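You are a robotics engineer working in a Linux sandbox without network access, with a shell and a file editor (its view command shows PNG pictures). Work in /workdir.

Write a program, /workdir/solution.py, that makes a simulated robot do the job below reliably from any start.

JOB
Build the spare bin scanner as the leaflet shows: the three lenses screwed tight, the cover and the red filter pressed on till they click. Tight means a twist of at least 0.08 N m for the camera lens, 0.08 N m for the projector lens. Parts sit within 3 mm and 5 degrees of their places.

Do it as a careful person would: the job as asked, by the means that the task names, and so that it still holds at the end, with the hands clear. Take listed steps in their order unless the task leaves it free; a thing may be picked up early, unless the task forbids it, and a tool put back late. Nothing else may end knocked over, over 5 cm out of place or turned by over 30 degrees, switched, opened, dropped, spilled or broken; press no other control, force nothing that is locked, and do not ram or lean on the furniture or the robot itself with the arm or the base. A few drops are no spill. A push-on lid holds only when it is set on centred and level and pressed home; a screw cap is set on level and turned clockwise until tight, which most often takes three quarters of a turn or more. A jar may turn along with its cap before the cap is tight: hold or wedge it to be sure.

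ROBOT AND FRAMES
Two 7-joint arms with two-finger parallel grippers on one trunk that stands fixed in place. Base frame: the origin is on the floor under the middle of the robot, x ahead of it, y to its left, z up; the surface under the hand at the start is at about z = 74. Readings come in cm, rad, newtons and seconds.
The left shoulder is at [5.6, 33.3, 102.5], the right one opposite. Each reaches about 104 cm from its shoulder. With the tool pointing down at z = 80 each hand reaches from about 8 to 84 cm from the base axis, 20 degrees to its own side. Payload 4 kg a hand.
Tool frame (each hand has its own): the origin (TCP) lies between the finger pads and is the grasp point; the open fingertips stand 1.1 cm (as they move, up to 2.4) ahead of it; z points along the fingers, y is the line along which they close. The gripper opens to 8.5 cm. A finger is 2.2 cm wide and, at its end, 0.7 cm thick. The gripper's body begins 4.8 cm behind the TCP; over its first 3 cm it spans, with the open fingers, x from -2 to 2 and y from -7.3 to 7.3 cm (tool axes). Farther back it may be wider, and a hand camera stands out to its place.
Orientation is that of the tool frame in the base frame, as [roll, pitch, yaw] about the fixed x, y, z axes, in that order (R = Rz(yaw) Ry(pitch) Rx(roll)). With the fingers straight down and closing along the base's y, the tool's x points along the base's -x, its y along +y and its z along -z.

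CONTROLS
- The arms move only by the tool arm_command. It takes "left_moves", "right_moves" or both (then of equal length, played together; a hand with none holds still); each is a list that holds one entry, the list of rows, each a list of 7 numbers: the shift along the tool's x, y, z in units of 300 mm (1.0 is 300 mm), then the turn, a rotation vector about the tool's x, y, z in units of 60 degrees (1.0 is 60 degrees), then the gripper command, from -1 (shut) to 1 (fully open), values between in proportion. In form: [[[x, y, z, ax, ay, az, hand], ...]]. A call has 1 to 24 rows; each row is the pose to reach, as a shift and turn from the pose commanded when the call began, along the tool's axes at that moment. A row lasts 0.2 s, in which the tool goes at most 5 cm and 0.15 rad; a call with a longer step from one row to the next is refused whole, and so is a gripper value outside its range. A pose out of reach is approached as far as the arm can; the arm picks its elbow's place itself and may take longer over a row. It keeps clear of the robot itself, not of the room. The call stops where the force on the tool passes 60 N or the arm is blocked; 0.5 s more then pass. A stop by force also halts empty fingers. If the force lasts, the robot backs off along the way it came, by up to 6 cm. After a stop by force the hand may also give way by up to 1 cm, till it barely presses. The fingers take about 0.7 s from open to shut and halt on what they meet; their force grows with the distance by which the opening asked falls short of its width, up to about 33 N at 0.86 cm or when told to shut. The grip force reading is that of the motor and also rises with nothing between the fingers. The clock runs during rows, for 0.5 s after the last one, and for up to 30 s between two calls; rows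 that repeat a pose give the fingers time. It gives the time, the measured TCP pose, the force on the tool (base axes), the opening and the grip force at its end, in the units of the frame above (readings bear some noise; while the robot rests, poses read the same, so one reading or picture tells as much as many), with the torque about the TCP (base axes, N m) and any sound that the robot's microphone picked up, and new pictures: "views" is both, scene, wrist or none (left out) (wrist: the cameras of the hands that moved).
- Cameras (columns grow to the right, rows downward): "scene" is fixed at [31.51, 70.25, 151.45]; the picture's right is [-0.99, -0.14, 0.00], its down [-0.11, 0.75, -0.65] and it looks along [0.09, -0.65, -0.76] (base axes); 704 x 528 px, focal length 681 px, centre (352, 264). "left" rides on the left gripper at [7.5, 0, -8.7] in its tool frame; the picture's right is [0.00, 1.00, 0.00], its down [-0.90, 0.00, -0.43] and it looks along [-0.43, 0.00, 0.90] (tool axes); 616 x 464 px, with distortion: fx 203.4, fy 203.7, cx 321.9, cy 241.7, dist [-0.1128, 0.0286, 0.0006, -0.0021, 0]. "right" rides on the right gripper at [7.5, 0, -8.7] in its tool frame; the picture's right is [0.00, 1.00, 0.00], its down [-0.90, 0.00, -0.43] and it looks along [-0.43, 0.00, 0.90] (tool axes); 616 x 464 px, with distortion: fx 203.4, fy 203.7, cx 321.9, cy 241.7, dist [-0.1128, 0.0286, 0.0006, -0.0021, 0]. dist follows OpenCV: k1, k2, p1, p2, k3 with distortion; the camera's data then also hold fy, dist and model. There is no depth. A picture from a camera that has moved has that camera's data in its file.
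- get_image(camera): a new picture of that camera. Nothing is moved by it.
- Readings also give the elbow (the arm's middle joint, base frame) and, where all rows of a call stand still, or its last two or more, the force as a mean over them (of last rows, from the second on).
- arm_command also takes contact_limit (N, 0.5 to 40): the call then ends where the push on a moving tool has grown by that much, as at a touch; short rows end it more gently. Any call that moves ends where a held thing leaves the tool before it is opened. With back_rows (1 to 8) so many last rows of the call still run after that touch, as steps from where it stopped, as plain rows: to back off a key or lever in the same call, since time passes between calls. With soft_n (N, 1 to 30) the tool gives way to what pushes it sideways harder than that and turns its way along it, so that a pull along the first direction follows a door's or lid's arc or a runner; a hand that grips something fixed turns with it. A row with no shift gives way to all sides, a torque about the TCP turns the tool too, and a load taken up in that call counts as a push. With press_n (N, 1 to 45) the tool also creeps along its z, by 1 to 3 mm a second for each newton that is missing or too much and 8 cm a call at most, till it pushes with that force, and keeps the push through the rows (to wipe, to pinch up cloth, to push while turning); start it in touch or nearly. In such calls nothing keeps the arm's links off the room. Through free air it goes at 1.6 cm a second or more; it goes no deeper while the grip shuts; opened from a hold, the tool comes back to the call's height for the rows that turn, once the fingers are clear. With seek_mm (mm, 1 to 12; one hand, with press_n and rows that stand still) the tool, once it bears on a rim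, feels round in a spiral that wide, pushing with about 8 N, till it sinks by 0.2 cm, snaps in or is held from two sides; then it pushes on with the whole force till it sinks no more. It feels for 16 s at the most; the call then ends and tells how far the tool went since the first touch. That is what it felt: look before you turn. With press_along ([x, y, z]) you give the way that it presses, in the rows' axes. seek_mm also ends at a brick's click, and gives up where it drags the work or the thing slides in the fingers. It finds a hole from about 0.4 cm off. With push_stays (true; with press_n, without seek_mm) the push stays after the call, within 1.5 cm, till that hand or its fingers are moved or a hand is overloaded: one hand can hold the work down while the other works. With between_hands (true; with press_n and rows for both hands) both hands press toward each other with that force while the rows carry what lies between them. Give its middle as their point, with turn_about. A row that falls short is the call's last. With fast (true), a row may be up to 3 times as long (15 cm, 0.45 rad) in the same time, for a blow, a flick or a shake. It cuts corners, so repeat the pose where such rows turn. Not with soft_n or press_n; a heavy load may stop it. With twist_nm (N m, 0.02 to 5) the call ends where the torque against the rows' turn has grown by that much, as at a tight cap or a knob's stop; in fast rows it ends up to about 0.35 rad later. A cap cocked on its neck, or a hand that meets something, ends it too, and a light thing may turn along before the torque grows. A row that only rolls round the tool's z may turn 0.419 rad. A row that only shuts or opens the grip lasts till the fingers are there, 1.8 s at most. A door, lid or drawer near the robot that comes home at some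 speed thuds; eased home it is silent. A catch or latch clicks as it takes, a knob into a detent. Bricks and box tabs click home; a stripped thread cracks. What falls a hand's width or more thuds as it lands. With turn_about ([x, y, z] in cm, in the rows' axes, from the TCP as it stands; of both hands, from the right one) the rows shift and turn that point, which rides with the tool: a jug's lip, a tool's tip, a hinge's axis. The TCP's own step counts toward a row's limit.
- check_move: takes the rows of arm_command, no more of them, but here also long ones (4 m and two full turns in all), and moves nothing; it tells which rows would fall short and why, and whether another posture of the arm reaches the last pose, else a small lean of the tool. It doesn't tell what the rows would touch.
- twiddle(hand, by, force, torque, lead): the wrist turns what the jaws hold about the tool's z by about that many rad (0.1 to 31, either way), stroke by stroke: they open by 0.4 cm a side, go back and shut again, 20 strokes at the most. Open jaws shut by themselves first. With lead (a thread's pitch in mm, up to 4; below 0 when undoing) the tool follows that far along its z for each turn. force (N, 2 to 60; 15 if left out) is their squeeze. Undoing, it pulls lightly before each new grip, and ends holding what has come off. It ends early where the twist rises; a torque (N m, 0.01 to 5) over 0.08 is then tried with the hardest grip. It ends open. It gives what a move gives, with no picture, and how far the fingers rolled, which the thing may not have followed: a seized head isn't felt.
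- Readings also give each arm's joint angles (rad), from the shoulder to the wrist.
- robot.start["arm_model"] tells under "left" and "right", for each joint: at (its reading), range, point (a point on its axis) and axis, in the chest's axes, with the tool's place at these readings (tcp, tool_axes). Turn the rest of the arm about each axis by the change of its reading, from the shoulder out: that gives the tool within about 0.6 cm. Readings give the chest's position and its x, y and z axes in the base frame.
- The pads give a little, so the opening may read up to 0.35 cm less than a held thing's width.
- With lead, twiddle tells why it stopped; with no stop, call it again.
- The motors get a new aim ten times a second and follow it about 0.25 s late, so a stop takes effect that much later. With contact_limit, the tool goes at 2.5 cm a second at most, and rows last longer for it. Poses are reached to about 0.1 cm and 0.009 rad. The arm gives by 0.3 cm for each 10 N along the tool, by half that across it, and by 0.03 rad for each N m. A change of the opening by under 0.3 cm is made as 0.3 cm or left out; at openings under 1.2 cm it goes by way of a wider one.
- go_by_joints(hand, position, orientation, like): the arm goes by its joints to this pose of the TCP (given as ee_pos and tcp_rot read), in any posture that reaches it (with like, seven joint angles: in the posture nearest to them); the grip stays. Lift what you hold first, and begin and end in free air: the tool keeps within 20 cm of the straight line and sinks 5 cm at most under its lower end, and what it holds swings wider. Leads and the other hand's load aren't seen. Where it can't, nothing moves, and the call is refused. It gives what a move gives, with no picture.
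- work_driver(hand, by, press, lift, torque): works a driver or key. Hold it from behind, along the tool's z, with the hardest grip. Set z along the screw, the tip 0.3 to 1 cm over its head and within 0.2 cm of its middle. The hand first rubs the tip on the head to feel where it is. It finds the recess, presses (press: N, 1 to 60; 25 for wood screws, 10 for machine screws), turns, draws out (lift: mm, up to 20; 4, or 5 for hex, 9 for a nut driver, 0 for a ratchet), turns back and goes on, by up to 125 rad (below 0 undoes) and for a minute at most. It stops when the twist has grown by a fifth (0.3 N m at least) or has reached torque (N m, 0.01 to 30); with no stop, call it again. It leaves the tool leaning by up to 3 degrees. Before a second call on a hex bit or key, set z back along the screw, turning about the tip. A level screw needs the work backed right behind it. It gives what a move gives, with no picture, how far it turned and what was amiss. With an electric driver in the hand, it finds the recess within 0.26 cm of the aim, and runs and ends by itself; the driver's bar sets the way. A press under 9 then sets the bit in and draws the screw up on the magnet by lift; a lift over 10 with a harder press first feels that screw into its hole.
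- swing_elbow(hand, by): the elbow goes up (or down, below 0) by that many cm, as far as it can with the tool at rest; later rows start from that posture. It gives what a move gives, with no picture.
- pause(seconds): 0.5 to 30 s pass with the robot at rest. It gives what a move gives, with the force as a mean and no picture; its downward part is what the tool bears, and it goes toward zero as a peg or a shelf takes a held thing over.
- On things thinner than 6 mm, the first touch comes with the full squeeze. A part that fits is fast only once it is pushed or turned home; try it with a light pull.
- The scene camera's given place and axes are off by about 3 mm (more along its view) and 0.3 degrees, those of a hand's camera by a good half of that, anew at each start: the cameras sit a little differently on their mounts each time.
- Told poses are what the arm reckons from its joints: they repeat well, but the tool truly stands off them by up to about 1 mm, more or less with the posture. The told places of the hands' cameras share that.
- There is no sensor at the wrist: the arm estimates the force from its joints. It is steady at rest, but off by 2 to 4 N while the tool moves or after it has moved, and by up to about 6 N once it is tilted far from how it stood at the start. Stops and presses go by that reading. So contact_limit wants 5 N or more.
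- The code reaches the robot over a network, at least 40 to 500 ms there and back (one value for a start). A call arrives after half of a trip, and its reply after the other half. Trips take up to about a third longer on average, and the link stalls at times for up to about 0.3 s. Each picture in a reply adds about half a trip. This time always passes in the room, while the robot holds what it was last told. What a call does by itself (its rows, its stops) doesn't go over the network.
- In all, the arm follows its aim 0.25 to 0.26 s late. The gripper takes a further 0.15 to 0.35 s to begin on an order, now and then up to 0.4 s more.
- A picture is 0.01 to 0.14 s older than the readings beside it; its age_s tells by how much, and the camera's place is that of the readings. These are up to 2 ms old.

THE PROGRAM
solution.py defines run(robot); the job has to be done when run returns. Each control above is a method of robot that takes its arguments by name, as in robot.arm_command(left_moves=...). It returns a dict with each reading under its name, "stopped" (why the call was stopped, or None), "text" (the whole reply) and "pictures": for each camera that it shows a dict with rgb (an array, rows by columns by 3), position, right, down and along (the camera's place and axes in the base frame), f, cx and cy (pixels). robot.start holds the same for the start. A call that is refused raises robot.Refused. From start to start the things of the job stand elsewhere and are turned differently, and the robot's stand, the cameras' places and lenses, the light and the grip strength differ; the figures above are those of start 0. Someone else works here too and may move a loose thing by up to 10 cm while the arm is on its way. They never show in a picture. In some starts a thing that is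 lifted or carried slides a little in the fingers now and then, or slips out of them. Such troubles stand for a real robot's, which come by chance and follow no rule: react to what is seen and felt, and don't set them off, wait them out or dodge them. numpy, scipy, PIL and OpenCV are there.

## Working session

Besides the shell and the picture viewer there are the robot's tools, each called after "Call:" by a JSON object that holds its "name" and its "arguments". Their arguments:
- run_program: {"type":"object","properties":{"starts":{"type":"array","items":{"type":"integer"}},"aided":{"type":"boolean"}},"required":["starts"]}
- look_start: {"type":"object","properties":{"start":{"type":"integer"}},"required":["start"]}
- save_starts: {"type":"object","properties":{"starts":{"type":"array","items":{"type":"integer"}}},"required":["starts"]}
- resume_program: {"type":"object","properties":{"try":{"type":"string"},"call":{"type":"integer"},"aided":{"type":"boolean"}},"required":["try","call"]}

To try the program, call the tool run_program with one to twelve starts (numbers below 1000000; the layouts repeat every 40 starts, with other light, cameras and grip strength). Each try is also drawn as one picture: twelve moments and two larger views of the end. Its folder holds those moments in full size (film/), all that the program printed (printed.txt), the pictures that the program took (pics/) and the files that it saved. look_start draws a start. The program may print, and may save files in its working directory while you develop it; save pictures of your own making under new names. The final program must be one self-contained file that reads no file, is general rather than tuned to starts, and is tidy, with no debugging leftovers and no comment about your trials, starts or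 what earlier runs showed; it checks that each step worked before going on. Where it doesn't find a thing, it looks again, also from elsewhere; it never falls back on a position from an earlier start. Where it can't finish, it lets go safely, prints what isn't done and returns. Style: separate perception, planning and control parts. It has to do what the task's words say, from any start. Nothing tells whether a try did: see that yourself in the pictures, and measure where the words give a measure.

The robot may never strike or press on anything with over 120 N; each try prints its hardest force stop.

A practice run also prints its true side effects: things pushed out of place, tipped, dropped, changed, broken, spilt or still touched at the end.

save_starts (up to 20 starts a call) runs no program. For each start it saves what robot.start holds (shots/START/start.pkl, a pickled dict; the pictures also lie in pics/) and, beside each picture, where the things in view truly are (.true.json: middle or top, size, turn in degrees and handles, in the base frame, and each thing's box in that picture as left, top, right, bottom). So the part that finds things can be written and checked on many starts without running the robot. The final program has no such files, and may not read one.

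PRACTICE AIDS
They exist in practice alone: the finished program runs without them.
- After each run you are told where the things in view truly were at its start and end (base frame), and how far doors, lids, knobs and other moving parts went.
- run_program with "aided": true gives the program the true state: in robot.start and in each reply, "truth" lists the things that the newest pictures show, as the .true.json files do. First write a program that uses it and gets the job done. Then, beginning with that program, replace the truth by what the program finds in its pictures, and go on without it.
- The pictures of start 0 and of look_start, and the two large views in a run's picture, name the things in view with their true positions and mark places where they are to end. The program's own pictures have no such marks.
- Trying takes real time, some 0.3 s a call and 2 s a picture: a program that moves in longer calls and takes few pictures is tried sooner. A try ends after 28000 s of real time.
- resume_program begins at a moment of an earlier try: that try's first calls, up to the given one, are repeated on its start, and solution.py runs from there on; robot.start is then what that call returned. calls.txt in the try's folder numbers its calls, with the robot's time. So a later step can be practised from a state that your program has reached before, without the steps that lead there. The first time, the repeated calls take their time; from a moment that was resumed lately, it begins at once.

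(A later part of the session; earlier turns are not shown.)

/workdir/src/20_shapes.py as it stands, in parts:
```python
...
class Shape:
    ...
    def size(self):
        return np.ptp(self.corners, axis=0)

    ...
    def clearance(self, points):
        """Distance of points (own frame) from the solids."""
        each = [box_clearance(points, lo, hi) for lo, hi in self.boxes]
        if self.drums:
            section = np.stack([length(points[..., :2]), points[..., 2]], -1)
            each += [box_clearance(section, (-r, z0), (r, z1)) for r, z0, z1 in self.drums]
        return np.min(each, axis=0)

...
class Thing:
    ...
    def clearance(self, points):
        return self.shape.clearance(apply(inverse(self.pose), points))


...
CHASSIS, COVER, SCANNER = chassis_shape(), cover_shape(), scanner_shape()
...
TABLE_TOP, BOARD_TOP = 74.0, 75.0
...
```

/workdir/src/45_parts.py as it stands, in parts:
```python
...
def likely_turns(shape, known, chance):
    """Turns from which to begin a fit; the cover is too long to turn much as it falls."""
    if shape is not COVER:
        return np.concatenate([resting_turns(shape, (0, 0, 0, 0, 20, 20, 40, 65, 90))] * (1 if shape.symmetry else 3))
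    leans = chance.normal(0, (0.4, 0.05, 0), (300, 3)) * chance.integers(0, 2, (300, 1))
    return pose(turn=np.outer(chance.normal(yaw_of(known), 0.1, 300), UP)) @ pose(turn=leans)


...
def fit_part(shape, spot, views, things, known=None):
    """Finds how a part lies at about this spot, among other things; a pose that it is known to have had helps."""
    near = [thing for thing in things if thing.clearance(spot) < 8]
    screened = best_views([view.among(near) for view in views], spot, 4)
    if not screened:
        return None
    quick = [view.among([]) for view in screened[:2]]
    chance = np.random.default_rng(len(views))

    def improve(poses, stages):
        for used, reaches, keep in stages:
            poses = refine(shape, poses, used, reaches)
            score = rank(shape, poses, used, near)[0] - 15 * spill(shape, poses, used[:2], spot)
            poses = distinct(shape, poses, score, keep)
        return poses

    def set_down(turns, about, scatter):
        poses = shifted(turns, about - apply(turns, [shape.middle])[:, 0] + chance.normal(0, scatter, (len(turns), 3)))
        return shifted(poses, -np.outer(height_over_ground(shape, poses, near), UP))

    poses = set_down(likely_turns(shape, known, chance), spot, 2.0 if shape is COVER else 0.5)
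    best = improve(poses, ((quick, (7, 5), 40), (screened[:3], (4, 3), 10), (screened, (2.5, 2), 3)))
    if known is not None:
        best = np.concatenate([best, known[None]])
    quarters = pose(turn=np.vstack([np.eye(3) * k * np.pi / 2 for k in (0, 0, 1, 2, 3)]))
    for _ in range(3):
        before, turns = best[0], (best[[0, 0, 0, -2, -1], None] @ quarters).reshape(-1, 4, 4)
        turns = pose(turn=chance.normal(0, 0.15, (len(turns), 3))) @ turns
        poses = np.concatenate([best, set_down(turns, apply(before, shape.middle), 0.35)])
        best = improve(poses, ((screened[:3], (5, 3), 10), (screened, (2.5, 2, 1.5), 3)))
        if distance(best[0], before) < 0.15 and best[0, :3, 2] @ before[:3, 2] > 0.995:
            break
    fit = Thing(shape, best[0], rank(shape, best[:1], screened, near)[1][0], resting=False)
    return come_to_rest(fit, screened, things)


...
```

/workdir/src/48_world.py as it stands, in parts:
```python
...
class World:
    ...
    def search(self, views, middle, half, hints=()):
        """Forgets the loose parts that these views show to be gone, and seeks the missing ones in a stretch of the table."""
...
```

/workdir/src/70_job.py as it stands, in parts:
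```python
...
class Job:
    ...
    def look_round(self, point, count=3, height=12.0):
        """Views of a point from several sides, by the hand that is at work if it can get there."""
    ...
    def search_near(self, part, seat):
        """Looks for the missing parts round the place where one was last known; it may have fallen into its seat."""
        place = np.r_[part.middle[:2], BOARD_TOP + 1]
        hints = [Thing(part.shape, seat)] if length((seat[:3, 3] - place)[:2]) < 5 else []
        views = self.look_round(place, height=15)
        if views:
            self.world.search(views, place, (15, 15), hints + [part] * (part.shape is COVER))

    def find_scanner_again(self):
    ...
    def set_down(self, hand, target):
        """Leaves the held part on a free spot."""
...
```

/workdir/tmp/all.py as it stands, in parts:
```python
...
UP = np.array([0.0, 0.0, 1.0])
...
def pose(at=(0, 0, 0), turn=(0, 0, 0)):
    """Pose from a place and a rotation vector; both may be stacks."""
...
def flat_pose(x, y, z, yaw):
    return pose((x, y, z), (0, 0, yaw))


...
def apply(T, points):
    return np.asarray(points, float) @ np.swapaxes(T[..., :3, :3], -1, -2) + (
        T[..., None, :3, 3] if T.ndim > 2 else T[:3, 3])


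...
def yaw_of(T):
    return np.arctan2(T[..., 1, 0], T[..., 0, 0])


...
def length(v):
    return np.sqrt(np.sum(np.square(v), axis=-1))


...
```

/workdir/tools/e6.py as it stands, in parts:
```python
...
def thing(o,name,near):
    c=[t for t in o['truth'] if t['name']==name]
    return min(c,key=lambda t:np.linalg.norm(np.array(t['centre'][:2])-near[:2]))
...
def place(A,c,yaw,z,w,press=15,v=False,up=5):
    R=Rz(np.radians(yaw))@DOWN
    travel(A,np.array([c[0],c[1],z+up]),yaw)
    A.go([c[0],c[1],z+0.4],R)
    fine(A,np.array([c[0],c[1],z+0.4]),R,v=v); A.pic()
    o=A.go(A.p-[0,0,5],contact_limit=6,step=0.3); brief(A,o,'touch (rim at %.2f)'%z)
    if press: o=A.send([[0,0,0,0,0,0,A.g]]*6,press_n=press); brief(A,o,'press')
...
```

```bash
cd /workdir && python3 - <<'E'
def sub(f,a,b):
    s=open(f).read(); assert s.count(a)==1,(f,a,s.count(a))
    open(f,'w').write(s.replace(a,b))
f='src/45_parts.py'
sub(f,'''    near = [thing for thing in things if thing.clearance(spot) < 8]
''','''    near = [thing for thing in things if thing.clearance(spot) < 6 + shape.size.max() / 2]
''')
sub(f,'''    leans = chance.normal(0, (0.4, 0.05, 0), (300, 3)) * chance.integers(0, 2, (300, 1))
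    return pose(turn=np.outer(chance.normal(yaw_of(known), 0.1, 300), UP)) @ pose(turn=leans)
''','''    leans = chance.normal(0, (0.4, 0.05, 0), (1500, 3))
    return pose(turn=np.outer(chance.normal(yaw_of(known), 0.1, len(leans)), UP)) @ pose(turn=leans)
''')
sub(f,'''    poses = set_down(likely_turns(shape, known, chance), spot, 2.0 if shape is COVER else 0.5)
''','''    scatter = 3.5 if shape is COVER else 0.5
    poses = set_down(likely_turns(shape, known, chance), spot, scatter)
''')
sub(f,'''set_down(turns, apply(before, shape.middle), 0.35)])''','''set_down(turns, apply(before, shape.middle), 0.2 + 0.3 * scatter)])''')
f='src/70_job.py'
sub(f,'''        hints = [Thing(part.shape, seat)] if length((seat[:3, 3] - place)[:2]) < 5 else []
        views = self.look_round(place, height=15)
        if views:
            self.world.search(views, place, (15, 15), hints + [part] * (part.shape is COVER))
''','''        hints = [Thing(part.shape, seat)] if length((seat[:3, 3] - place)[:2]) < 5 + part.shape.size.max() / 2 else []
        if part.shape is COVER:
            hints.append(Thing(COVER, flat_pose(*place[:2], BOARD_TOP, yaw_of(part.pose))))
        views = self.look_round(place, height=15)
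        if views:
            self.world.search(views, place, (15, 15), hints)
''')
E
grep -n "cover" runs/011_start23/dbg.txt | sed -e 's/  */ /g' | cut -c1-220 | head -30; grep -n "cover" runs/011_start4/dbg.txt | sed -e 's/  */ /g' | cut -c1-220 | head -12
```

```text
11: [21 t66 c21] loose cover [40.25 7.89 76.5 ] yaw -89.9 tilt 0 share 0.65 TRUE [40.3, 8.0, 76.5] yaw -90.0 tilt 0 d [-0.05 -0.11 0. ]
125: [138 t396 c44] PLAN cover [40.25 7.89 76.5 ] yaw -89.9 tilt 0 share 0.65 left final lean 0->0 w 5.6/7.6 merit 2.22
126: [140 t404 c44] check_part True cover [40.24 8.03 76.5 ] yaw -90.2 tilt 0 share 0.62 TRUE [40.3, 8.0, 76.5] yaw -90.0 tilt 0 d [-0.06 0.03 0. ]
128: [142 t410 c44] grip cover 5.6 5.6 tool [40.29 7.96 78.2 ]
129: [144 t415 c44] in_hand cover share 0.77 shift [-0. 0.03 -0.02] turn [0.02 1.14 0.06] z 83.13 TRUE [68.9, 10.5, 83.0] yaw -84.0 tilt 0 d [-0.06 0.02 0.13]
135:The cover did not find its seat.
136: [150 t426 c45] in_hand cover share 0.71 shift [ 0.02 -0.02 0. ] turn [0.09 0.06 0.15] z 83.12 TRUE [68.7, 10.6, 83.1] yaw -84.0 tilt 1 d [-0.04 -0.04 0.02]
142:The cover did not find its seat.
147:The cover did not find its seat.
151:The cover did not find its seat.
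156:The cover did not find its seat.
160:The cover did not find its seat.
161: [179 t469 c45] in_hand cover share 0.80 shift [-0. -0.01 0. ] turn [-0.07 1.07 -0.01] z 81.10 TRUE [48.7, 18.0, 81.0] yaw -84.0 tilt 0 d [0. 0.07 0.1 ]
163: [182 t475 c46] PLAN cover [48.73 18.01 76.5 ] yaw -84.6 tilt 0 share 1.00 left final lean 0->0 w 5.6/7.6 merit 2.32
164: [183 t478 c46] check_part True cover [48.7 17.99 76.5 ] yaw -84.4 tilt 0 share 0.58 TRUE [48.7, 18.0, 76.5] yaw -84.0 tilt 0 d [-0. -0.01 -0. ]
166: [185 t484 c46] grip cover 5.6 5.6 tool [48.75 18. 78.26]
167: [187 t489 c47] in_hand cover share 0.78 shift [-0.04 -0. 0.03] turn [-0.09 1.55 0.11] z 83.01 TRUE [68.9, 10.6, 83.0] yaw -85.0 tilt 0 d [-0.06 0.12 0.01]
173:The cover did not find its seat.
174: [193 t500 c47] in_hand cover share 0.74 shift [0. 0.03 0.02] turn [-0.12 0.19 -0.01] z 83.07 TRUE [68.8, 10.5, 83.1] yaw -84.0 tilt 2 d [-0.08 0.12 -0.03]
180:The cover did not find its seat.
184:The cover did not find its seat.
189:The cover did not find its seat.
194:The cover did not find its seat.
199:The cover did not find its seat.
200: [228 t552 c48] in_hand cover share 0.77 shift [ 0.06 -0.01 -0.03] turn [0. 1.34 0.02] z 81.18 TRUE [48.8, 17.9, 81.2] yaw -84.0 tilt 1 d [-0.06 0.1 -0.02]
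202: [231 t558 c49] PLAN cover [48.79 17.95 76.5 ] yaw -84.5 tilt 0 share 1.00 left final lean 0->0 w 5.6/7.6 merit 2.32
203: [233 t566 c49] check_part True cover [48.67 17.96 76.5 ] yaw -84.5 tilt 0 share 0.75 TRUE [48.8, 17.8, 76.5] yaw -84.0 tilt 0 d [-0.13 0.16 -0. ]
205: [235 t572 c49] grip cover 5.6 5.6 tool [48.64 17.9 78.2 ]
206: [237 t576 c49] in_hand cover share 0.70 shift [-0.07 -0.09 -0.13] turn [-0.07 -0.13 -0.14] z 83.03 TRUE [68.7, 10.4, 82.8] yaw -84.0 tilt 0 d [-0.1 0.08 0.23]
212:The cover did not find its seat.
11: [21 t62 c22] loose cover [48.74 -4.13 76.5 ] yaw 94.3 tilt 0 share 0.63 TRUE [48.7, -4.2, 76.5] yaw 94.0 tilt 0 d [ 0.04 0.07 -0. ]
242: [257 t631 c64] PLAN cover [48.8 -4.22 76.5 ] yaw 94.3 tilt 0 share 0.84 right final lean 0->0 w 5.6/7.6 merit 2.22
243: [260 t642 c64] check_part True cover [48.73 -4.07 76.5 ] yaw 94.2 tilt 0 share 0.65 TRUE [48.7, -4.2, 76.5] yaw 94.0 tilt 0 d [ 0.03 0.13 -0. ]
245: [262 t647 c64] grip cover 5.6 5.6 tool [48.79 -4.14 78.27]
246: [264 t651 c64] in_hand cover share 0.82 shift [-0.01 -0.03 -0.04] turn [-0.01 0.26 0.01] z 83.18 TRUE [54.3, 0.7, 83.1] yaw 82.0 tilt 0 d [-0.05 0.1 0.08]
258: [289 t698 c70] missing ['cover']
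261: [298 t726 c75] missing ['cover']
264: [307 t752 c81] missing ['cover']
267: [316 t780 c87] missing ['cover']
268:Setback: no cover was found.
271: [325 t805 c93] missing ['cover']
274: [334 t833 c100] missing ['cover']
```

```bash
cd /workdir; ls; wc -l src/* tools/*; cat tools/build.sh; cat tools/probe.py; cat tools/guard.py
```

```text
pics
runs
shots
solution.py
src
src_010
src_011
start0
tmp
tools
   118 src/10_geometry.py
   298 src/20_shapes.py
   275 src/30_views.py
   132 src/40_search.py
   243 src/45_parts.py
   136 src/48_world.py
   170 src/50_reach.py
   299 src/55_grasps.py
   178 src/60_control.py
   407 src/70_job.py
    58 tools/base.py
     7 tools/build.sh
    23 tools/cam.py
    16 tools/data.py
    12 tools/dump.py
    18 tools/dump2.py
    12 tools/e1.py
    21 tools/e2.py
    58 tools/e3.py
    19 tools/e4.py
   125 tools/e5.py
    91 tools/e6.py
    35 tools/guard.py
    23 tools/held.py
    46 tools/lib.py
     1 tools/modes.py
    15 tools/mont.py
    62 tools/probe.py
     3 tools/show.sh
    25 tools/slides.py
  2926 total
#!/bin/bash
# build.sh [dev]: concatenates src into solution.py; with dev, adds probes and the watchdog
cd /workdir
cat src/*.py > solution.py
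if [ "$1" = dev ]; then cat tools/probe.py tools/guard.py >> solution.py; fi
if [ -n "$2" ]; then echo "MAX_WALL=$2" >> solution.py; fi
python3 -c "import ast;ast.parse(open('solution.py').read())" && python3 -m pyflakes solution.py 2>/dev/null | head -20

# ---- development probes ----
np.set_printoptions(precision=2,suppress=True,linewidth=200)
_N={'camera module':CAMERA_MODULE,'projector module':PROJECTOR_MODULE,'heat sink':HEAT_SINK,'green circuit card':GREEN_CARD,'blue circuit card':BLUE_CARD,'camera lens':CAMERA_LENS,'projector lens':PROJECTOR_LENS,'lens filter':FILTER,'scanner cover':COVER,'scanner chassis':CHASSIS}
_S={'r':{}, 'n':0}
import time as _t
_F=[]
_print=print
def print(*a):
    if not _F: _F.append(open('dbg.txt','w'))
    _print(*a,file=_F[0],flush=True); _print(*a)
def _say(*a):
    if not _F: _F.append(open('dbg.txt','w'))
    _print('   [%d t%.0f c%.0f]'%(_S['n'],_S['r'].get('time',0),_t.process_time()),*a,file=_F[0],flush=True)
def _tr(shape,at):
    shape=CHASSIS if shape is SCANNER else shape
    c=[t for t in _S['r'].get('truth',[]) if _N.get(t['name']) is shape]
    if not c: return ''
    t=min(c,key=lambda t:length(np.array(t['centre'])-at))
    return 'TRUE %s yaw %s tilt %s d %s'%(t['centre'],t.get('yaw'),t.get('tilt'),(at-np.array(t['centre'])))
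def _d(t): return '%s %s yaw %.1f tilt %.0f share %.2f%s'%(t.shape.name,t.middle,yaw_of(t.pose)/DEG,tilt_of(t.pose)/DEG,t.share,' free' if t.views else '')
def _wrap(owner,name,after):
    f=getattr(owner,name) if not isinstance(owner,dict) else owner[name]
    def g(*a,**k):
        r=f(*a,**k)
        try: after(r,*a,**k)
        except Exception as e: print('probe',name,repr(e))
        return r
    owner.__setitem__(name,g) if isinstance(owner,dict) else setattr(owner,name,g)
def _call(r,h,control,**k):
    _S['r']=h.readings; _S['n']+=1
    x=[l[:200] for l in r['text'].split('\n') if not l.startswith(('left_','right_','chest','time','left joints','right joints','truth'))]
    if x or control!='arm_command': _say(h.side,control,{a:b for a,b in k.items() if a in('press_n','seek_mm','by','contact_limit')},x,h.tool[:3,3],'gap',h.gap,'q',np.array(h.readings[h.side+'_joint angles']))
_wrap(Hand,'call',_call)
_wrap(Hand,'press',lambda r,h,f,**k:_say('press',f,k,r,'tool',h.tool[:3,3],'foot',h.held[:3,3] if h.load else None,'F',h.readings[h.side+'_contact_force'],'gap',h.gap))
_wrap(Hand,'settle',lambda r,h,g,p,w:_say('settle err',(h.tool-g)[:3,3],turn_between(g,h.tool)*1000,'goal',g[:3,3]))
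_wrap(Hand,'creep',lambda r,h,g,*a,**k:_say('creep left %.2f'%r,'tool',h.tool[:3,3],'foot',h.held[:3,3] if h.load else None,'F',h.readings[h.side+'_contact_force']))
_wrap(Hand,'grip',lambda r,h,s,hold,w:_say('grip',s.name,h.gap,w,'tool',h.tool[:3,3]))
_seen=[]
def _srch(r,w,*a):
    for t in w.loose:
        if t not in _seen: _seen.append(t); _say('loose',_d(t),_tr(t.shape,t.middle))
    _say('missing',[s.name for s in w.missing()])
_wrap(World,'search',_srch)
_wrap(World,'study',lambda r,w,p,v:_say('study',_d(p),'->',r and _d(r),_tr(p.shape,(r or p).middle)))
_wrap(World,'find_scanner',lambda r,w,v:_say('find_scanner',r,w.scanner and _d(w.scanner)))
_wrap(World,'find_board',lambda r,w,v:_say('find_board',r,w.board and _d(w.board)))
_wrap(World,'read_marks',lambda r,w,v:_say('marks',list(w.slots.values()),_d(w.scanner),'mount',v[0].source.mount[:3,3],rotation_vector(v[0].source.mount[:3,:3])*1000))
_wrap(World,'check_scanner',lambda r,w,v,l=None:_say('check_scanner',r,_d(w.scanner),_tr(CHASSIS,w.scanner.middle)))
_wrap(World,'check_part',lambda r,w,p,v:len(v)==1 and _say('check_part',r,_d(p),_tr(p.shape,p.middle)))
_last={}
_wrap(globals(),'closer_fit',lambda r,*a:_last.update(fit=r))
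_wrap(World,'shows_seated',lambda r,w,s,seat,v:_say('seated',r,s.name,'share %.2f'%_last['fit'][1],'n',len(v),'off',apply(_last['fit'][0],s.middle)-apply(w.scanner.pose@seat,s.middle),'tilt %.1f'%(tilt_of(_last['fit'][0])/DEG),_tr(s,apply(w.scanner.pose@seat,s.middle))))
_wrap(globals(),'in_hand',lambda r,l,v:_say('in_hand',l.shape.name,'share %.2f'%r.share,'shift',(r.pose-l.pose)[:3,3],'turn',turn_between(l.pose,r.pose)/DEG,'z %.2f'%apply(v.tool@r.pose,l.shape.middle)[2],_tr(l.shape,apply(v.tool@r.pose,l.shape.middle))))
def _take(f):
    def g(j,m):
        tp,tt=m.grasp.tool(m.part.pose),m.grasp.tool(m.target)
        _say('PLAN',_d(m.part),m.grasp.side,'final' if m.final else 'via %s tilt %.0f'%(m.target[:3,3].round(0),tilt_of(m.target)/DEG),'lean %.0f->%.0f'%(lean_of(tp)/DEG,lean_of(tt)/DEG),'w %.1f/%.1f'%(m.grasp.width,m.grasp.opening),'merit %.2f'%m.grasp.merit)
        return f(j,m)
    return g
Job.take=_take(Job.take)
MAX_CALLS=700; MAX_WALL=3000

# ---- development harness ----
import time as _time, pickle as _pickle, signal as _signal, traceback as _tb
class _Stop(BaseException): pass
class _Guard:
    def __init__(s,robot,max_calls,max_wall):
        s._r=robot; s.start=robot.start; s.Refused=robot.Refused; s.log=[]; s.t0=_time.time(); s.mc=max_calls; s.mw=max_wall; s.wall=0
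        s.log.append(('start',{},s._strip(robot.start),0,0))
    def _strip(s,o):
        o=dict(o)
        if o.get('pictures'):
            o['pictures']={c:{**{k:v for k,v in p.items() if k!='rgb'},'hash':int(p['rgb'][::7,::7].astype('int64').sum())} for c,p in o['pictures'].items()}
        return o
    def __getattr__(s,name):
        f=getattr(s._r,name)
        def call(**k):
            t=_time.time()
            if len(s.log)>s.mc or t-s.t0>s.mw: raise _Stop()
            o=f(**k); s.wall+=_time.time()-t
            s.log.append((name,k,s._strip(o),t-s.t0,_time.time()-t)); return o
        return call
_inner=run
def run(robot):
    g=_Guard(robot,MAX_CALLS,MAX_WALL)
    def alarm(*a): raise _Stop()
    try: _signal.signal(_signal.SIGALRM,alarm); _signal.alarm(int(MAX_WALL+60))
    except Exception: pass
    try: _inner(g)
    except _Stop: print('WATCHDOG'); _tb.print_exc(limit=-6)
    except Exception: print('CRASH'); print(_tb.format_exc())
    finally:
        try: _signal.alarm(0)
        except Exception: pass
        _pickle.dump(g.log,open('log.pkl','wb'))
        print('wall %.0f s, in calls %.0f s, calls %d, began %.0f'%(_time.time()-g.t0,g.wall,len(g.log),g.t0%10000))
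```

```bash
cd /workdir; cat src/70_job.py
```

```text
# ======================================================================
# The job
# ======================================================================

@dataclass(frozen=True)
class Step:
    """A part, and the place of its foot in the chassis."""
    shape: Shape
    along: float
    height: float
    rim: float                                  # the foot is felt to meet the rim of its seat this far above that place
    entered: float                              # and has found its way in when it is less than this far above it


STEPS = (                                       # in the leaflet's order; the marks tell the cards' slots
    Step(GREEN_CARD, None, 1.0, 1.15, 0.7),
    Step(BLUE_CARD, None, 1.0, 1.15, 0.7),
    Step(CAMERA_MODULE, -11.0, 1.0, 1.15, 0.7),
    Step(CAMERA_MODULE, 11.0, 1.0, 1.15, 0.7),
    Step(PROJECTOR_MODULE, -2.5, 1.0, 1.15, 0.7),
    Step(HEAT_SINK, 2.93, 1.0, 1.15, 0.7),
    Step(COVER, 0.0, 1.6, 0.5, 0.34),
    Step(CAMERA_LENS, -11.0, 4.25, 0.4, 0.7),
    Step(CAMERA_LENS, 11.0, 4.25, 0.4, 0.7),
    Step(PROJECTOR_LENS, -2.5, 4.25, 0.4, 0.7),
    Step(FILTER, -2.5, 7.55, 0.5, 0.34),
)
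TIGHT = 0.16                                    # N m: twice what is asked
CLEAR = 80.5                                    # a held part is above all loose things at this height
ATTEMPTS = 24                                   # looks, moves and setbacks allowed for one step

# Where a part is tried beside its seat: along the fingers' width, in which its hold is less sure, and across it.
NUDGES = 0.17 * np.array([(0, 0), (1, 0), (-1, 0), (0, 0), (0, 1), (0, -1), (2, 0), (-2, 0), (0, 0),
                          (1, 1), (-1, -1), (1, -1), (-1, 1), (3, 0), (-3, 0), (4, 0), (-4, 0)])


class Job:
    def __init__(self, robot):
        readings = dict(robot.start)
        self.hands = {side: Hand(robot, side, readings) for side in ('left', 'right')}
        self.planner = Planner({side: hand.arm for side, hand in self.hands.items()})
        self.world = World([step.shape for step in STEPS], [Thing(SHOULDER, pose(hand.arm.shoulder)) for hand in self.hands.values()])
        self.first_views = [hand.view(robot.start) for hand in self.hands.values()]
        self.surveys, self.done = 0, []

    # ---- the hands take turns

    def use(self, side):
        """The hand on this side, once the other one is out of the way."""
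        if self.planner.busy not in (None, side):
            self.park(self.hands[self.planner.busy])
        self.planner.busy = side
        return self.hands[side]

    def park(self, hand):
        sign = hand.arm.sign
        hand.travel(tool_down((36, 48 * sign, 98), sign * np.pi / 2), self.world.things())

    def look_from(self, hand, tools):
        views = []
        for tool in tools:
            try:
                views.append(hand.travel(tool, self.world.things(), look=True))
            except Setback as setback:
                if isinstance(setback, Lost):
                    raise
                print(f'One view is left out: {setback}.')
        return views

    def look_round(self, point, count=3, height=12.0):
        """Views of a point from several sides, by the hand that is at work if it can get there."""
        busy = self.hands[self.planner.busy]
        near = point[1] * busy.arm.sign > -12 or busy.load
        hand = busy if near else self.use('left' if point[1] > 0 else 'right')
        if not hand.load:
            hand.opening = FULL_OPENING
        tools = viewpoints(hand.arm, point, hand.width if hand.load else FULL_OPENING, self.world.things(), hand.load, height)
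        return self.look_from(hand, spread_out(hand.arm, hand.aim, tools, count))

    # ---- finding things

    def get_ready(self):
        """Brings both arms to an easy posture, finds the kit board and learns about the cameras."""
        for hand in sorted(self.hands.values(), key=lambda hand: -hand.tool[1, 3] * hand.arm.sign):
            hand.unwind(tool_down((42, 32 * hand.arm.sign, 100), hand.arm.sign * np.pi / 2))
        views = self.first_views
        for x, y, z in ((42, 30, 100), (34, 26, 106), (50, 24, 108)):
            for hand in self.hands.values():
                views += self.look_from(hand, [tool_down((x, y * hand.arm.sign, z), hand.arm.sign * np.pi / 2)])
            if self.world.find_board(views):
                break
        else:
            raise Setback('the kit board was not found')
        self.park(self.hands['right'])
        views = {side: self.overview(self.use(side)) for side in self.hands}
        wide = views['left'] + views['right']
        for side, hand in self.hands.items():
            hand.camera.grey = board_grey(views[side])
        self.world.find_board(wide)
        self.world.find_surroundings(wide)
        if not self.world.find_scanner(wide):
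            self.survey()
        for side in ('right', 'left'):
            self.calibrate(self.use(side), views[side])
        self.world.find_board(wide)
        self.world.search(wide, self.world.board.middle, (25, 42))

    def overview(self, hand):
        """Views of the hand's half of the table, each time from other places."""
        sign, (x, y, _) = hand.arm.sign, self.world.board.middle
        dx, dy, dz = ((0, 0, 0), (3, 6, -2), (-3, -4, -3))[self.surveys % 3]
        places = np.array([(x + i + dx, y + (j + dy) * sign, 95 + dz) for i, j in ((-9, 34), (10, 34), (10, 12), (-9, 12))])
        hand.opening = FULL_OPENING
        return self.look_from(hand, within_reach(hand.arm, tool_down(places, sign * np.pi / 2)))

    def calibrate(self, hand, wide):
        for _ in range(2):
            scanner = self.world.scanner
            tools = viewpoints(hand.arm, scanner.middle + (0, 4 * hand.arm.sign, 0), FULL_OPENING, self.world.things(), height=11)
            close = self.look_from(hand, spread_out(hand.arm, hand.aim, tools, 3))
            if close and (self.world.check_scanner(close[-1]) or self.world.find_scanner(close[-2:])):
                scanner = self.world.scanner
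                showing = [view for view in wide + close if judge(CHASSIS, scanner.pose[None], [view])[1][0] > 0.3]
                if sum(view in showing for view in close) > 1:
                    scanner.pose = calibrate(CHASSIS, scanner.pose, showing)
                    self.world.read_marks(close)
                    return
            self.survey()
        raise Setback('the chassis was not seen well enough')

    def survey(self):
        """Looks over the whole table again."""
        self.surveys += 1
        sides = sorted(self.hands, key=lambda side: side != self.planner.busy)
        views = [view for side in sides for view in self.overview(self.use(side))]
        self.world.find_board(views)
        if not self.world.find_scanner(views) and self.world.scanner is None:
            raise Setback('the chassis was not found')
        self.world.search(views, self.world.board.middle, (28, 50))

    def search_near(self, part, seat):
        """Looks for the missing parts round the place where one was last known; it may have fallen into its seat."""
        place = np.r_[part.middle[:2], BOARD_TOP + 1]
        hints = [Thing(part.shape, seat)] if length((seat[:3, 3] - place)[:2]) < 5 + part.shape.size.max() / 2 else []
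        if part.shape is COVER:
            hints.append(Thing(COVER, flat_pose(*place[:2], BOARD_TOP, yaw_of(part.pose))))
        views = self.look_round(place, height=15)
        if views:
            self.world.search(views, place, (15, 15), hints)

    def find_scanner_again(self):
        before = self.world.scanner.pose
        self.world.find_scanner(self.look_round(self.world.scanner.middle, height=17))
        if distance(before, self.world.scanner.pose) > 0.4:
            raise Setback('the scanner has moved')

    def choose_part(self, shape, seat):
        """A loose part of this shape: one that lies on the scanner, else an upright one near the seat."""
        for _ in range(4):
            parts = [part for part in self.world.loose if part.shape is shape]
            if parts:
                return min(parts, key=lambda part: length(part.middle - seat[:3, 3]) + 50 * tilt_of(part.pose)
                           - 200 * (self.world.scanner.clearance(part.middle) < 2.5))
            self.survey()
        raise Stuck(f'no {shape.name} was found')

    def study(self, part):
        if not self.world.study(part, self.look_round(part.middle, height=10)):
            raise Lost('is not where it seemed to be', part)

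    # ---- moving parts

    def take(self, move):
        """Grips a part; false if a close look showed that the grasp needs to be planned anew."""
        hand, part, grasp = self.use(move.grasp.side), move.part, move.grasp
        planned, hand.opening = grasp.tool(part.pose), grasp.opening
        with self.planner.trying(hand.side, planned):
            view = hand.travel(backed(planned, HOVER), self.world.things(), look=True)
        if not self.world.check_part(part, [view]):
            self.world.loose.remove(part)
            raise Lost('is no longer where it was', part)
        tool = grasp.tool(part.pose)
        if room(tool[None], grasp.opening, self.world.things(but=part))[0] < -0.1 or length(turn_between(tool, planned)) > 0.2:
            return False
        self.world.loose.remove(part)
        with self.planner.trying(hand.side, tool):
            if not hand.creep(shifted(tool, -grasp.sink * UP), 0.4 + grasp.sink, backed(tool, HOVER - 1.5)):
                raise Lost('could not be reached', part)
            hand.grip(part.shape, shifted(grasp.hold, (inverse(hand.tool) @ tool)[:3, 3] * (1, 0, 1)), grasp.width)
        return True

    def set_down(self, hand, target):
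        """Leaves the held part on a free spot."""
        shape, tool = hand.load.shape, target @ inverse(hand.load.pose)
        with self.planner.trying(hand.side, tool):
            hand.travel(shifted(tool, 4.0 * UP), self.world.things())
            hand.creep(shifted(tool, -0.5 * UP), 0.75, limit=6.0, pace=0.3)
            if hand.held[2, 3] > target[2, 3] + 1.3:
                raise Lost('met something on its way down', Thing(shape, target))
        self.world.loose.append(Thing(shape, target, resting=False))
        hand.let_go()
        hand.back_off(HOVER)

    def put_away(self, hand):
        """Sets the held part down wherever there is room."""
        hand.lift_clear(CLEAR)
        move = self.planner.set_aside(Thing(hand.load.shape, hand.held), [self.grasp_of(hand)], self.world.things())
        if move is None:
            raise Stuck(f'there is no place to put the {hand.load.shape.name} down')
        self.set_down(hand, move.target)

    @staticmethod
    def grasp_of(hand):
        return Grasp(hand.load.pose, hand.width, True, side=hand.side)

    # ---- fitting parts

    def line_up(self, hand, step, seat):
        """Holds the part over its seat (scanner frame) and looks at the scanner from there; false if it is not seen well."""
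        over = self.world.scanner.pose @ seat
        over[2, 3] = max(over[2, 3] + step.rim + 1.8, self.world.scanner_top() + 1.3)
        if step.shape is COVER:                 # it would hide the chassis
            over = shifted(over, over[:3, 1] * np.copysign(7.0, (inverse(over) @ hand.held)[1, 3]))
        view = hand.travel(over @ inverse(hand.load.pose), self.world.things(), look=True)
        return self.world.check_scanner(view, hand.load)

    def lower(self, hand, step, target):
        """Lowers the held part toward a pose till it touches; gives how far above that pose it is."""
        hand.settle(shifted(target, UP * (step.rim + 0.9)) @ inverse(hand.load.pose), step.shape.size.max() / 2)
        hand.creep(shifted(hand.aim, UP * (target[2, 3] - 0.5 - (hand.aim @ hand.load.pose)[2, 3])), step.entered + 0.5,
                   limit=6.0, pace=0.15)
        return hand.held[2, 3] - target[2, 3]

    def insert(self, hand, step, seat):
        """Lowers the held part into its seat, at need a little to each side; false if it does not go in."""
        if not self.line_up(hand, step, seat):
            self.find_scanner_again()
            self.line_up(hand, step, seat)
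        for nudge in NUDGES @ unit(hand.aim[:3, :2].T * (1, 1, 0)):
            height = self.lower(hand, step, shifted(self.world.scanner.pose @ seat, nudge))
            if height < step.entered:
                return True
            if height > step.rim + 0.1:         # it has slid down in the fingers
                hand.load.pose = inverse(hand.tool) @ shifted(hand.held, UP * (step.rim - height))
        return False

    def fit(self, hand, step, target):
        """Takes the held part to its seat and leaves it there."""
        seat = inverse(self.world.scanner.pose) @ target
        if not self.insert(hand, step, seat):
            hand.lift_clear(self.world.scanner_top() + 1.3)
            self.find_scanner_again()
            self.put_away(hand)
            raise Setback(f'the {step.shape.name} did not go into its seat')
        self.secure(hand, step, self.world.scanner.pose @ seat)

    def secure(self, hand, step, target):
        """Makes sure of the part that the hand holds in its seat."""
        work = self.screw_tight if step.shape in LENSES else self.press_home if step.shape in (COVER, FILTER) else self.leave
        part = Thing(step.shape, target, placed=True)
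        self.world.loose.append(part)
        sure = work(hand, part)
        self.world.loose.remove(part)
        if not sure:
            raise Lost('is not home in its seat', part)
        self.world.note_fitted(part)
        self.done.append(step)
        self.get_clear(hand)

    def leave(self, hand, part):
        """Lets go of a part that only stands in its seat; true if it is then seen there."""
        hand.let_go()
        view = hand.back_off(6.5, look=True)
        if part.shape not in CARDS and self.world.plainly_seated(part, view):
            return True
        return self.world.best_seen_seated(part, self.look_round(part.middle, height=10))

    def press_home(self, hand, part):
        """Presses a part on till it clicks: by the grip, or else with the fingertips on its top."""
        hand.load = None
        for force in (24, 29):
            if not hand.clicked:
                hand.press(force)
        hand.let_go()
        opening, along = (2.7, 0.0) if part.shape is FILTER else (0.0, 0.8)
        over = tool_down(apply(part.pose, (along, 0, part.shape.size[2] + fingertip(opening) + 1.2)), yaw_of(hand.aim @ DOWN))
        for force in (32, 44):
            if not hand.clicked:
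                hand.settle(over, 0.0)
                hand.set_fingers(opening)
                hand.press(force)
        return hand.clicked

    def screw_tight(self, hand, lens):
        """Turns a lens that stands in its socket till two strokes in a row have met the twist."""
        centred = tool_down(apply(lens.pose, UP * (1.5 + fingertip(hand.width))), yaw_of(hand.aim @ DOWN))
        if length((hand.tool - centred)[:2, 3]) > 0.12 or lean_of(hand.tool) > 1.5 * DEG:
            hand.let_go()
            hand.move(centred)
        stops = 0
        for by in [np.pi / 2] + [STROKE] * 15:  # after a quarter turn the next grip centres the lens
            stops = stops + 1 if hand.turn_screw(by, TIGHT) else 0
            if stops == 2:
                return True
            hand.move(centred)
        return False

    # ---- the steps

    def seats(self, step):
        along = self.world.slots[step.shape] if step.along is None else step.along
        count = step.shape.symmetry or 12
        return self.world.scanner.pose @ pose((along, 0, step.height), np.outer(np.arange(count) * 2 * np.pi / count, UP))

    def advance(self, step):
        """Takes one look or makes one move toward a step's end."""
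        hand, seats = self.hands[self.planner.busy], self.seats(step)
        if hand.load:
            part = Thing(hand.load.shape, hand.held)
            move = part.shape is step.shape and self.planner.to_seat(part, [self.grasp_of(hand)], seats, self.world.things())
            return self.fit(hand, step, move.target) if move else self.put_away(hand)
        part = self.choose_part(step.shape, seats[0])
        if not well_known(part):
            return self.study(part)
        movable = [other for other in self.world.loose if other is not part and other.shape not in CARDS]
        move = self.planner.next_move(part, seats, self.world.things(but=part), movable)
        if move is None:
            self.world.loose.remove(part)
            raise Lost('cannot be gripped as it seems to lie', part)
        if not well_known(move.part):
            return self.study(move.part)
        if not self.take(move):
            return None
        hand = self.hands[move.grasp.side]
        if move.part.placed and move.final:
            return self.secure(hand, step, move.part.pose)
        hand.lift(3.0)
        return self.fit(hand, step, move.target) if move.final else self.set_down(hand, move.target)

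    def get_clear(self, hand):
        if hand.load:
            hand.lift_clear(CLEAR)
            return
        if hand.opening == 0 and hand.gap > 0.1:
            hand.let_go()
        if hand.tool[2, 3] < 86:
            hand.back_off(5.0)

    def recover(self, step, setback):
        """Gets the hand clear after a setback, and looks for what was lost."""
        hand = self.hands[self.planner.busy]
        self.get_clear(hand)
        if hand.is_wound_up():
            hand.lift(max(97 - hand.tool[2, 3], 0))
            hand.unwind(hand.aim)
        if isinstance(setback, Lost):
            self.search_near(setback.part, self.seats(step)[0] if setback.part.shape is step.shape else setback.part.pose)

    def do(self, step):
        setback = None
        for _ in range(ATTEMPTS):
            try:
                if setback:
                    self.recover(step, setback)
                setback = None
                if step not in self.done:
                    self.advance(step)
                if step in self.done:
                    return
            except Setback as trouble:
                print(f'Setback: {trouble}.')
                setback = trouble
        raise Stuck(f'the {step.shape.name} could not be fitted')

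    def finish(self):
        """Puts down what is still held and takes the hands clear."""
        for hand in self.hands.values():
            for action in (self.put_away, self.lower_and_let_go) if hand.load else ():
                with contextlib.suppress(Setback, Stuck):
                    if hand.load:
                        action(hand)
            with contextlib.suppress(Setback):
                if hand.side == self.planner.busy:
                    hand.back_off()
                    self.park(hand)

    def lower_and_let_go(self, hand):
        spots = free_spots(self.world.things(), hand.held[:3, 3], CAMERA_MODULE)
        if len(spots):
            hand.travel(shifted(hand.aim, spots[0, :3] + 6 * UP - hand.held[:3, 3]), self.world.things())
        hand.press(6)
        hand.let_go()


def run(robot):
    job = Job(robot)
    try:
        job.get_ready()
        for step in STEPS:
            job.do(step)
            print(f'Fitted: {step.shape.name}.')
    except (Setback, Stuck) as trouble:
        print(f'Stopped: {trouble}.')
    finally:
        job.finish()
        left = [step.shape.name for step in STEPS if step not in job.done]
        print('Not done: ' + ', '.join(left) + '.' if left else 'The scanner is built.')
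```

```bash
cd /workdir; cat src/60_control.py
```

```text
# ======================================================================
# Control: one hand
# ======================================================================

class Setback(Exception):
    """Something did not go as planned."""


class Stuck(Exception):
    """The job cannot go on."""


class Lost(Setback):
    """A part is not where it should be; it was last known in this pose."""

    def __init__(self, why, part):
        super().__init__(f'the {part.shape.name} {why}')
        self.part = part


class Hand:
    def __init__(self, robot, side, readings):
        self.robot, self.side, self.readings = robot, side, readings
        chest = pose(readings['chest position'])
        chest[:3, :3] = np.transpose(readings['chest axes'])
        self.arm, self.camera = Kinematics(readings['arm_model'][side], chest), Camera()
        self.aim, self.opening = self.tool, FULL_OPENING        # as last commanded
        self.load, self.width = None, 0.0                       # the held part, in the tool frame
        self.clicked = False                                    # something snapped home since the last grip

    @property
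    def tool(self):
        turn = Rotation.from_euler('xyz', self.readings[f'{self.side}_tcp_rot']).as_rotvec()
        return pose(self.readings[f'{self.side}_ee_pos'], turn)

    @property
    def gap(self):
        return self.readings[f'{self.side}_finger_gap']

    @property
    def held(self):
        """The pose of the held part."""
        return self.tool @ self.load.pose

    def view(self, reply):
        return View(reply['pictures'][self.side], self.tool, self.gap, self.camera)

    def call(self, control, **arguments):
        try:
            reply = getattr(self.robot, control)(**arguments)
        except self.robot.Refused as refusal:
            raise Setback(f'{control} was refused: {refusal}') from refusal
        self.readings.update(reply)
        self.clicked |= 'snap' in str(reply.get('heard'))
        return reply

    def command(self, poses, **options):
        """One call that takes the tool through these poses."""
        steps = inverse(self.aim) @ poses
        grip = np.full(len(poses), np.clip(2 * self.opening / FULL_OPENING - 1, -1, 1))
        rows = np.c_[steps[:, :3, 3] / 30, rotation_vector(steps[:, :3, :3]) / (60 * DEG), grip]
        reply = self.call('arm_command', **{f'{self.side}_moves': [rows.tolist()]}, **options)
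        self.aim = poses[-1] if not reply['stopped'] and self.is_at(poses[-1], 0.18, 0.016) else self.tool
        if self.load and ('left the tool' in str(reply['stopped']) or self.gap < max(self.width - 1.2, 0.1)):
            part, self.load = Thing(self.load.shape, self.held), None
            raise Lost('slipped out of the fingers', part)
        return reply

    def is_at(self, goal, within, angle):
        return distance(self.tool, goal) < within and length(turn_between(self.tool, goal)) < angle

    def expect(self, goal, within, angle):
        if not self.is_at(goal, within, angle):
            raise Setback(f'the {self.side} hand did not get where it was sent')

    def still(self, rows, **options):
        return self.command(np.tile(self.aim, (rows, 1, 1)), **options)

    def follow(self, poses, look=False):
        """Moves through free air; with look, gives the view from the end."""
        poses = np.concatenate([poses, poses[-1:]]) if look else poses
        for chunk in np.array_split(poses, -(-len(poses) // 22)):
            last = look and len(poses) == len(chunk)
            poses = poses[len(chunk):]
            reply = self.command(chunk, **({'views': 'wrist'} if last else {}))
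            if reply['stopped']:
                raise Setback(reply['stopped'])
            self.expect(chunk[-1], 3.0, 0.12)
        return self.view(reply) if look else None

    def move(self, goal, look=False, pace=2.5):
        return self.follow(straight(self.aim, goal, pace), look)

    def travel(self, goal, things, look=False):
        opening = self.width if self.load else max(self.opening, self.gap)
        view = self.follow(route(self.arm, self.aim, goal, opening, things, self.load), look)
        if not self.is_at(goal, 0.6, 0.04):
            view = self.move(goal, look)
        self.expect(goal, 0.6, 0.04)
        return view

    def creep(self, goal, enough, by_way_of=None, limit=8.0, pace=0.5):
        """Moves slowly toward a pose until something is felt; true if it got near enough."""
        poses = straight(self.aim, goal, pace)
        if by_way_of is not None:
            poses = np.concatenate([straight(self.aim, by_way_of, 0.8), straight(by_way_of, goal, pace)])
        for _ in range(4):                                      # the force reading is rough while the arm moves
            before = self.tool
            self.command(poses[:24], contact_limit=limit)
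            if distance(self.tool, goal) < enough or distance(self.tool, before) < 0.25:
                break
            poses = straight(self.aim, goal, min(pace, 0.25))
        return distance(self.tool, goal) < enough

    def settle(self, goal, lever):
        """Goes up, across and down to a pose near by, rolled so exactly that a point on this lever is within half a mm."""
        top, over = (shifted(T, UP * max(other[2, 3] - T[2, 3], 0)) for T, other in ((self.aim, goal), (goal, self.aim)))
        self.follow(np.concatenate([straight(self.aim, top, 1.5), straight(top, over, 2.0), straight(over, goal, 1.5)]))
        for _ in range(4):
            miss = turn_between(self.tool, goal)
            if abs(miss[2]) * lever < 0.05:
                break
            aim = shifted(turned(self.aim, 0.8 * miss), (goal - self.aim)[:3, 3])
            self.command(np.array([aim @ pose((0, 0, -0.4), (0, 0, 0.03)), aim]))   # the arm ignores very small steps
        self.expect(goal, 0.4, 0.04)

    def press(self, force):
        """Presses straight down."""
        self.still(9, press_n=force, press_along=(-self.aim[2, :3]).tolist())
        self.aim = shifted(self.tool, -0.05 * force * UP)       # the arm gave by so much

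    def set_fingers(self, opening):
        self.opening = opening
        aim = self.aim
        self.still(3)
        self.aim = aim

    def grip(self, shape, hold, width):
        """Shuts the fingers on a part of this width."""
        self.set_fingers(0.0)
        if not -0.38 < self.gap - width < 0.28 or self.gap < 0.1:
            raise Lost('is not between the fingers as it should be', Thing(shape, self.tool @ hold))
        self.load, self.width, self.clicked = Thing(shape, hold), self.gap, False

    def let_go(self):
        self.load = None
        self.set_fingers(min(max(self.gap + SLACK, 1.3), FULL_OPENING))

    def back_off(self, by=4.0, look=False):
        return self.move(backed(self.tool, by), look, pace=2.0)

    def lift(self, by):
        self.move(shifted(self.tool, by * UP), pace=1.5)

    def lift_clear(self, height):
        """Lifts the held part, unless its lowest point is already this high."""
        by = height - apply(self.held, self.load.shape.corners)[:, 2].min()
        if by > 0.3:
            self.lift(by)

    def turn_screw(self, by, torque):
        """Turns what stands between the fingers by one stroke and lets go; true if the twist was reached."""
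        reply = self.call('twiddle', hand=self.side, by=by, torque=torque, lead=1.0, force=25)
        self.aim, self.opening, self.load = self.tool, self.gap, None
        return 'torque asked' in str(reply['stopped'])

    def is_wound_up(self):
        """Whether the arm has got into quite another posture than the one that the plans reckon with."""
        return np.abs(self.arm.solve(self.tool[None])[0][0] - self.readings[f'{self.side}_joint angles']).max() > 1.5

    def unwind(self, goal):
        """Goes by its joints to a pose in free air, with the elbow up."""
        like = self.arm.solve(goal[None])[0][0]
        self.call('go_by_joints', hand=self.side, position=goal[:3, 3].tolist(), like=like.tolist(),
                  orientation=Rotation.from_matrix(goal[:3, :3]).as_euler('xyz').tolist())
        self.aim = self.tool
```

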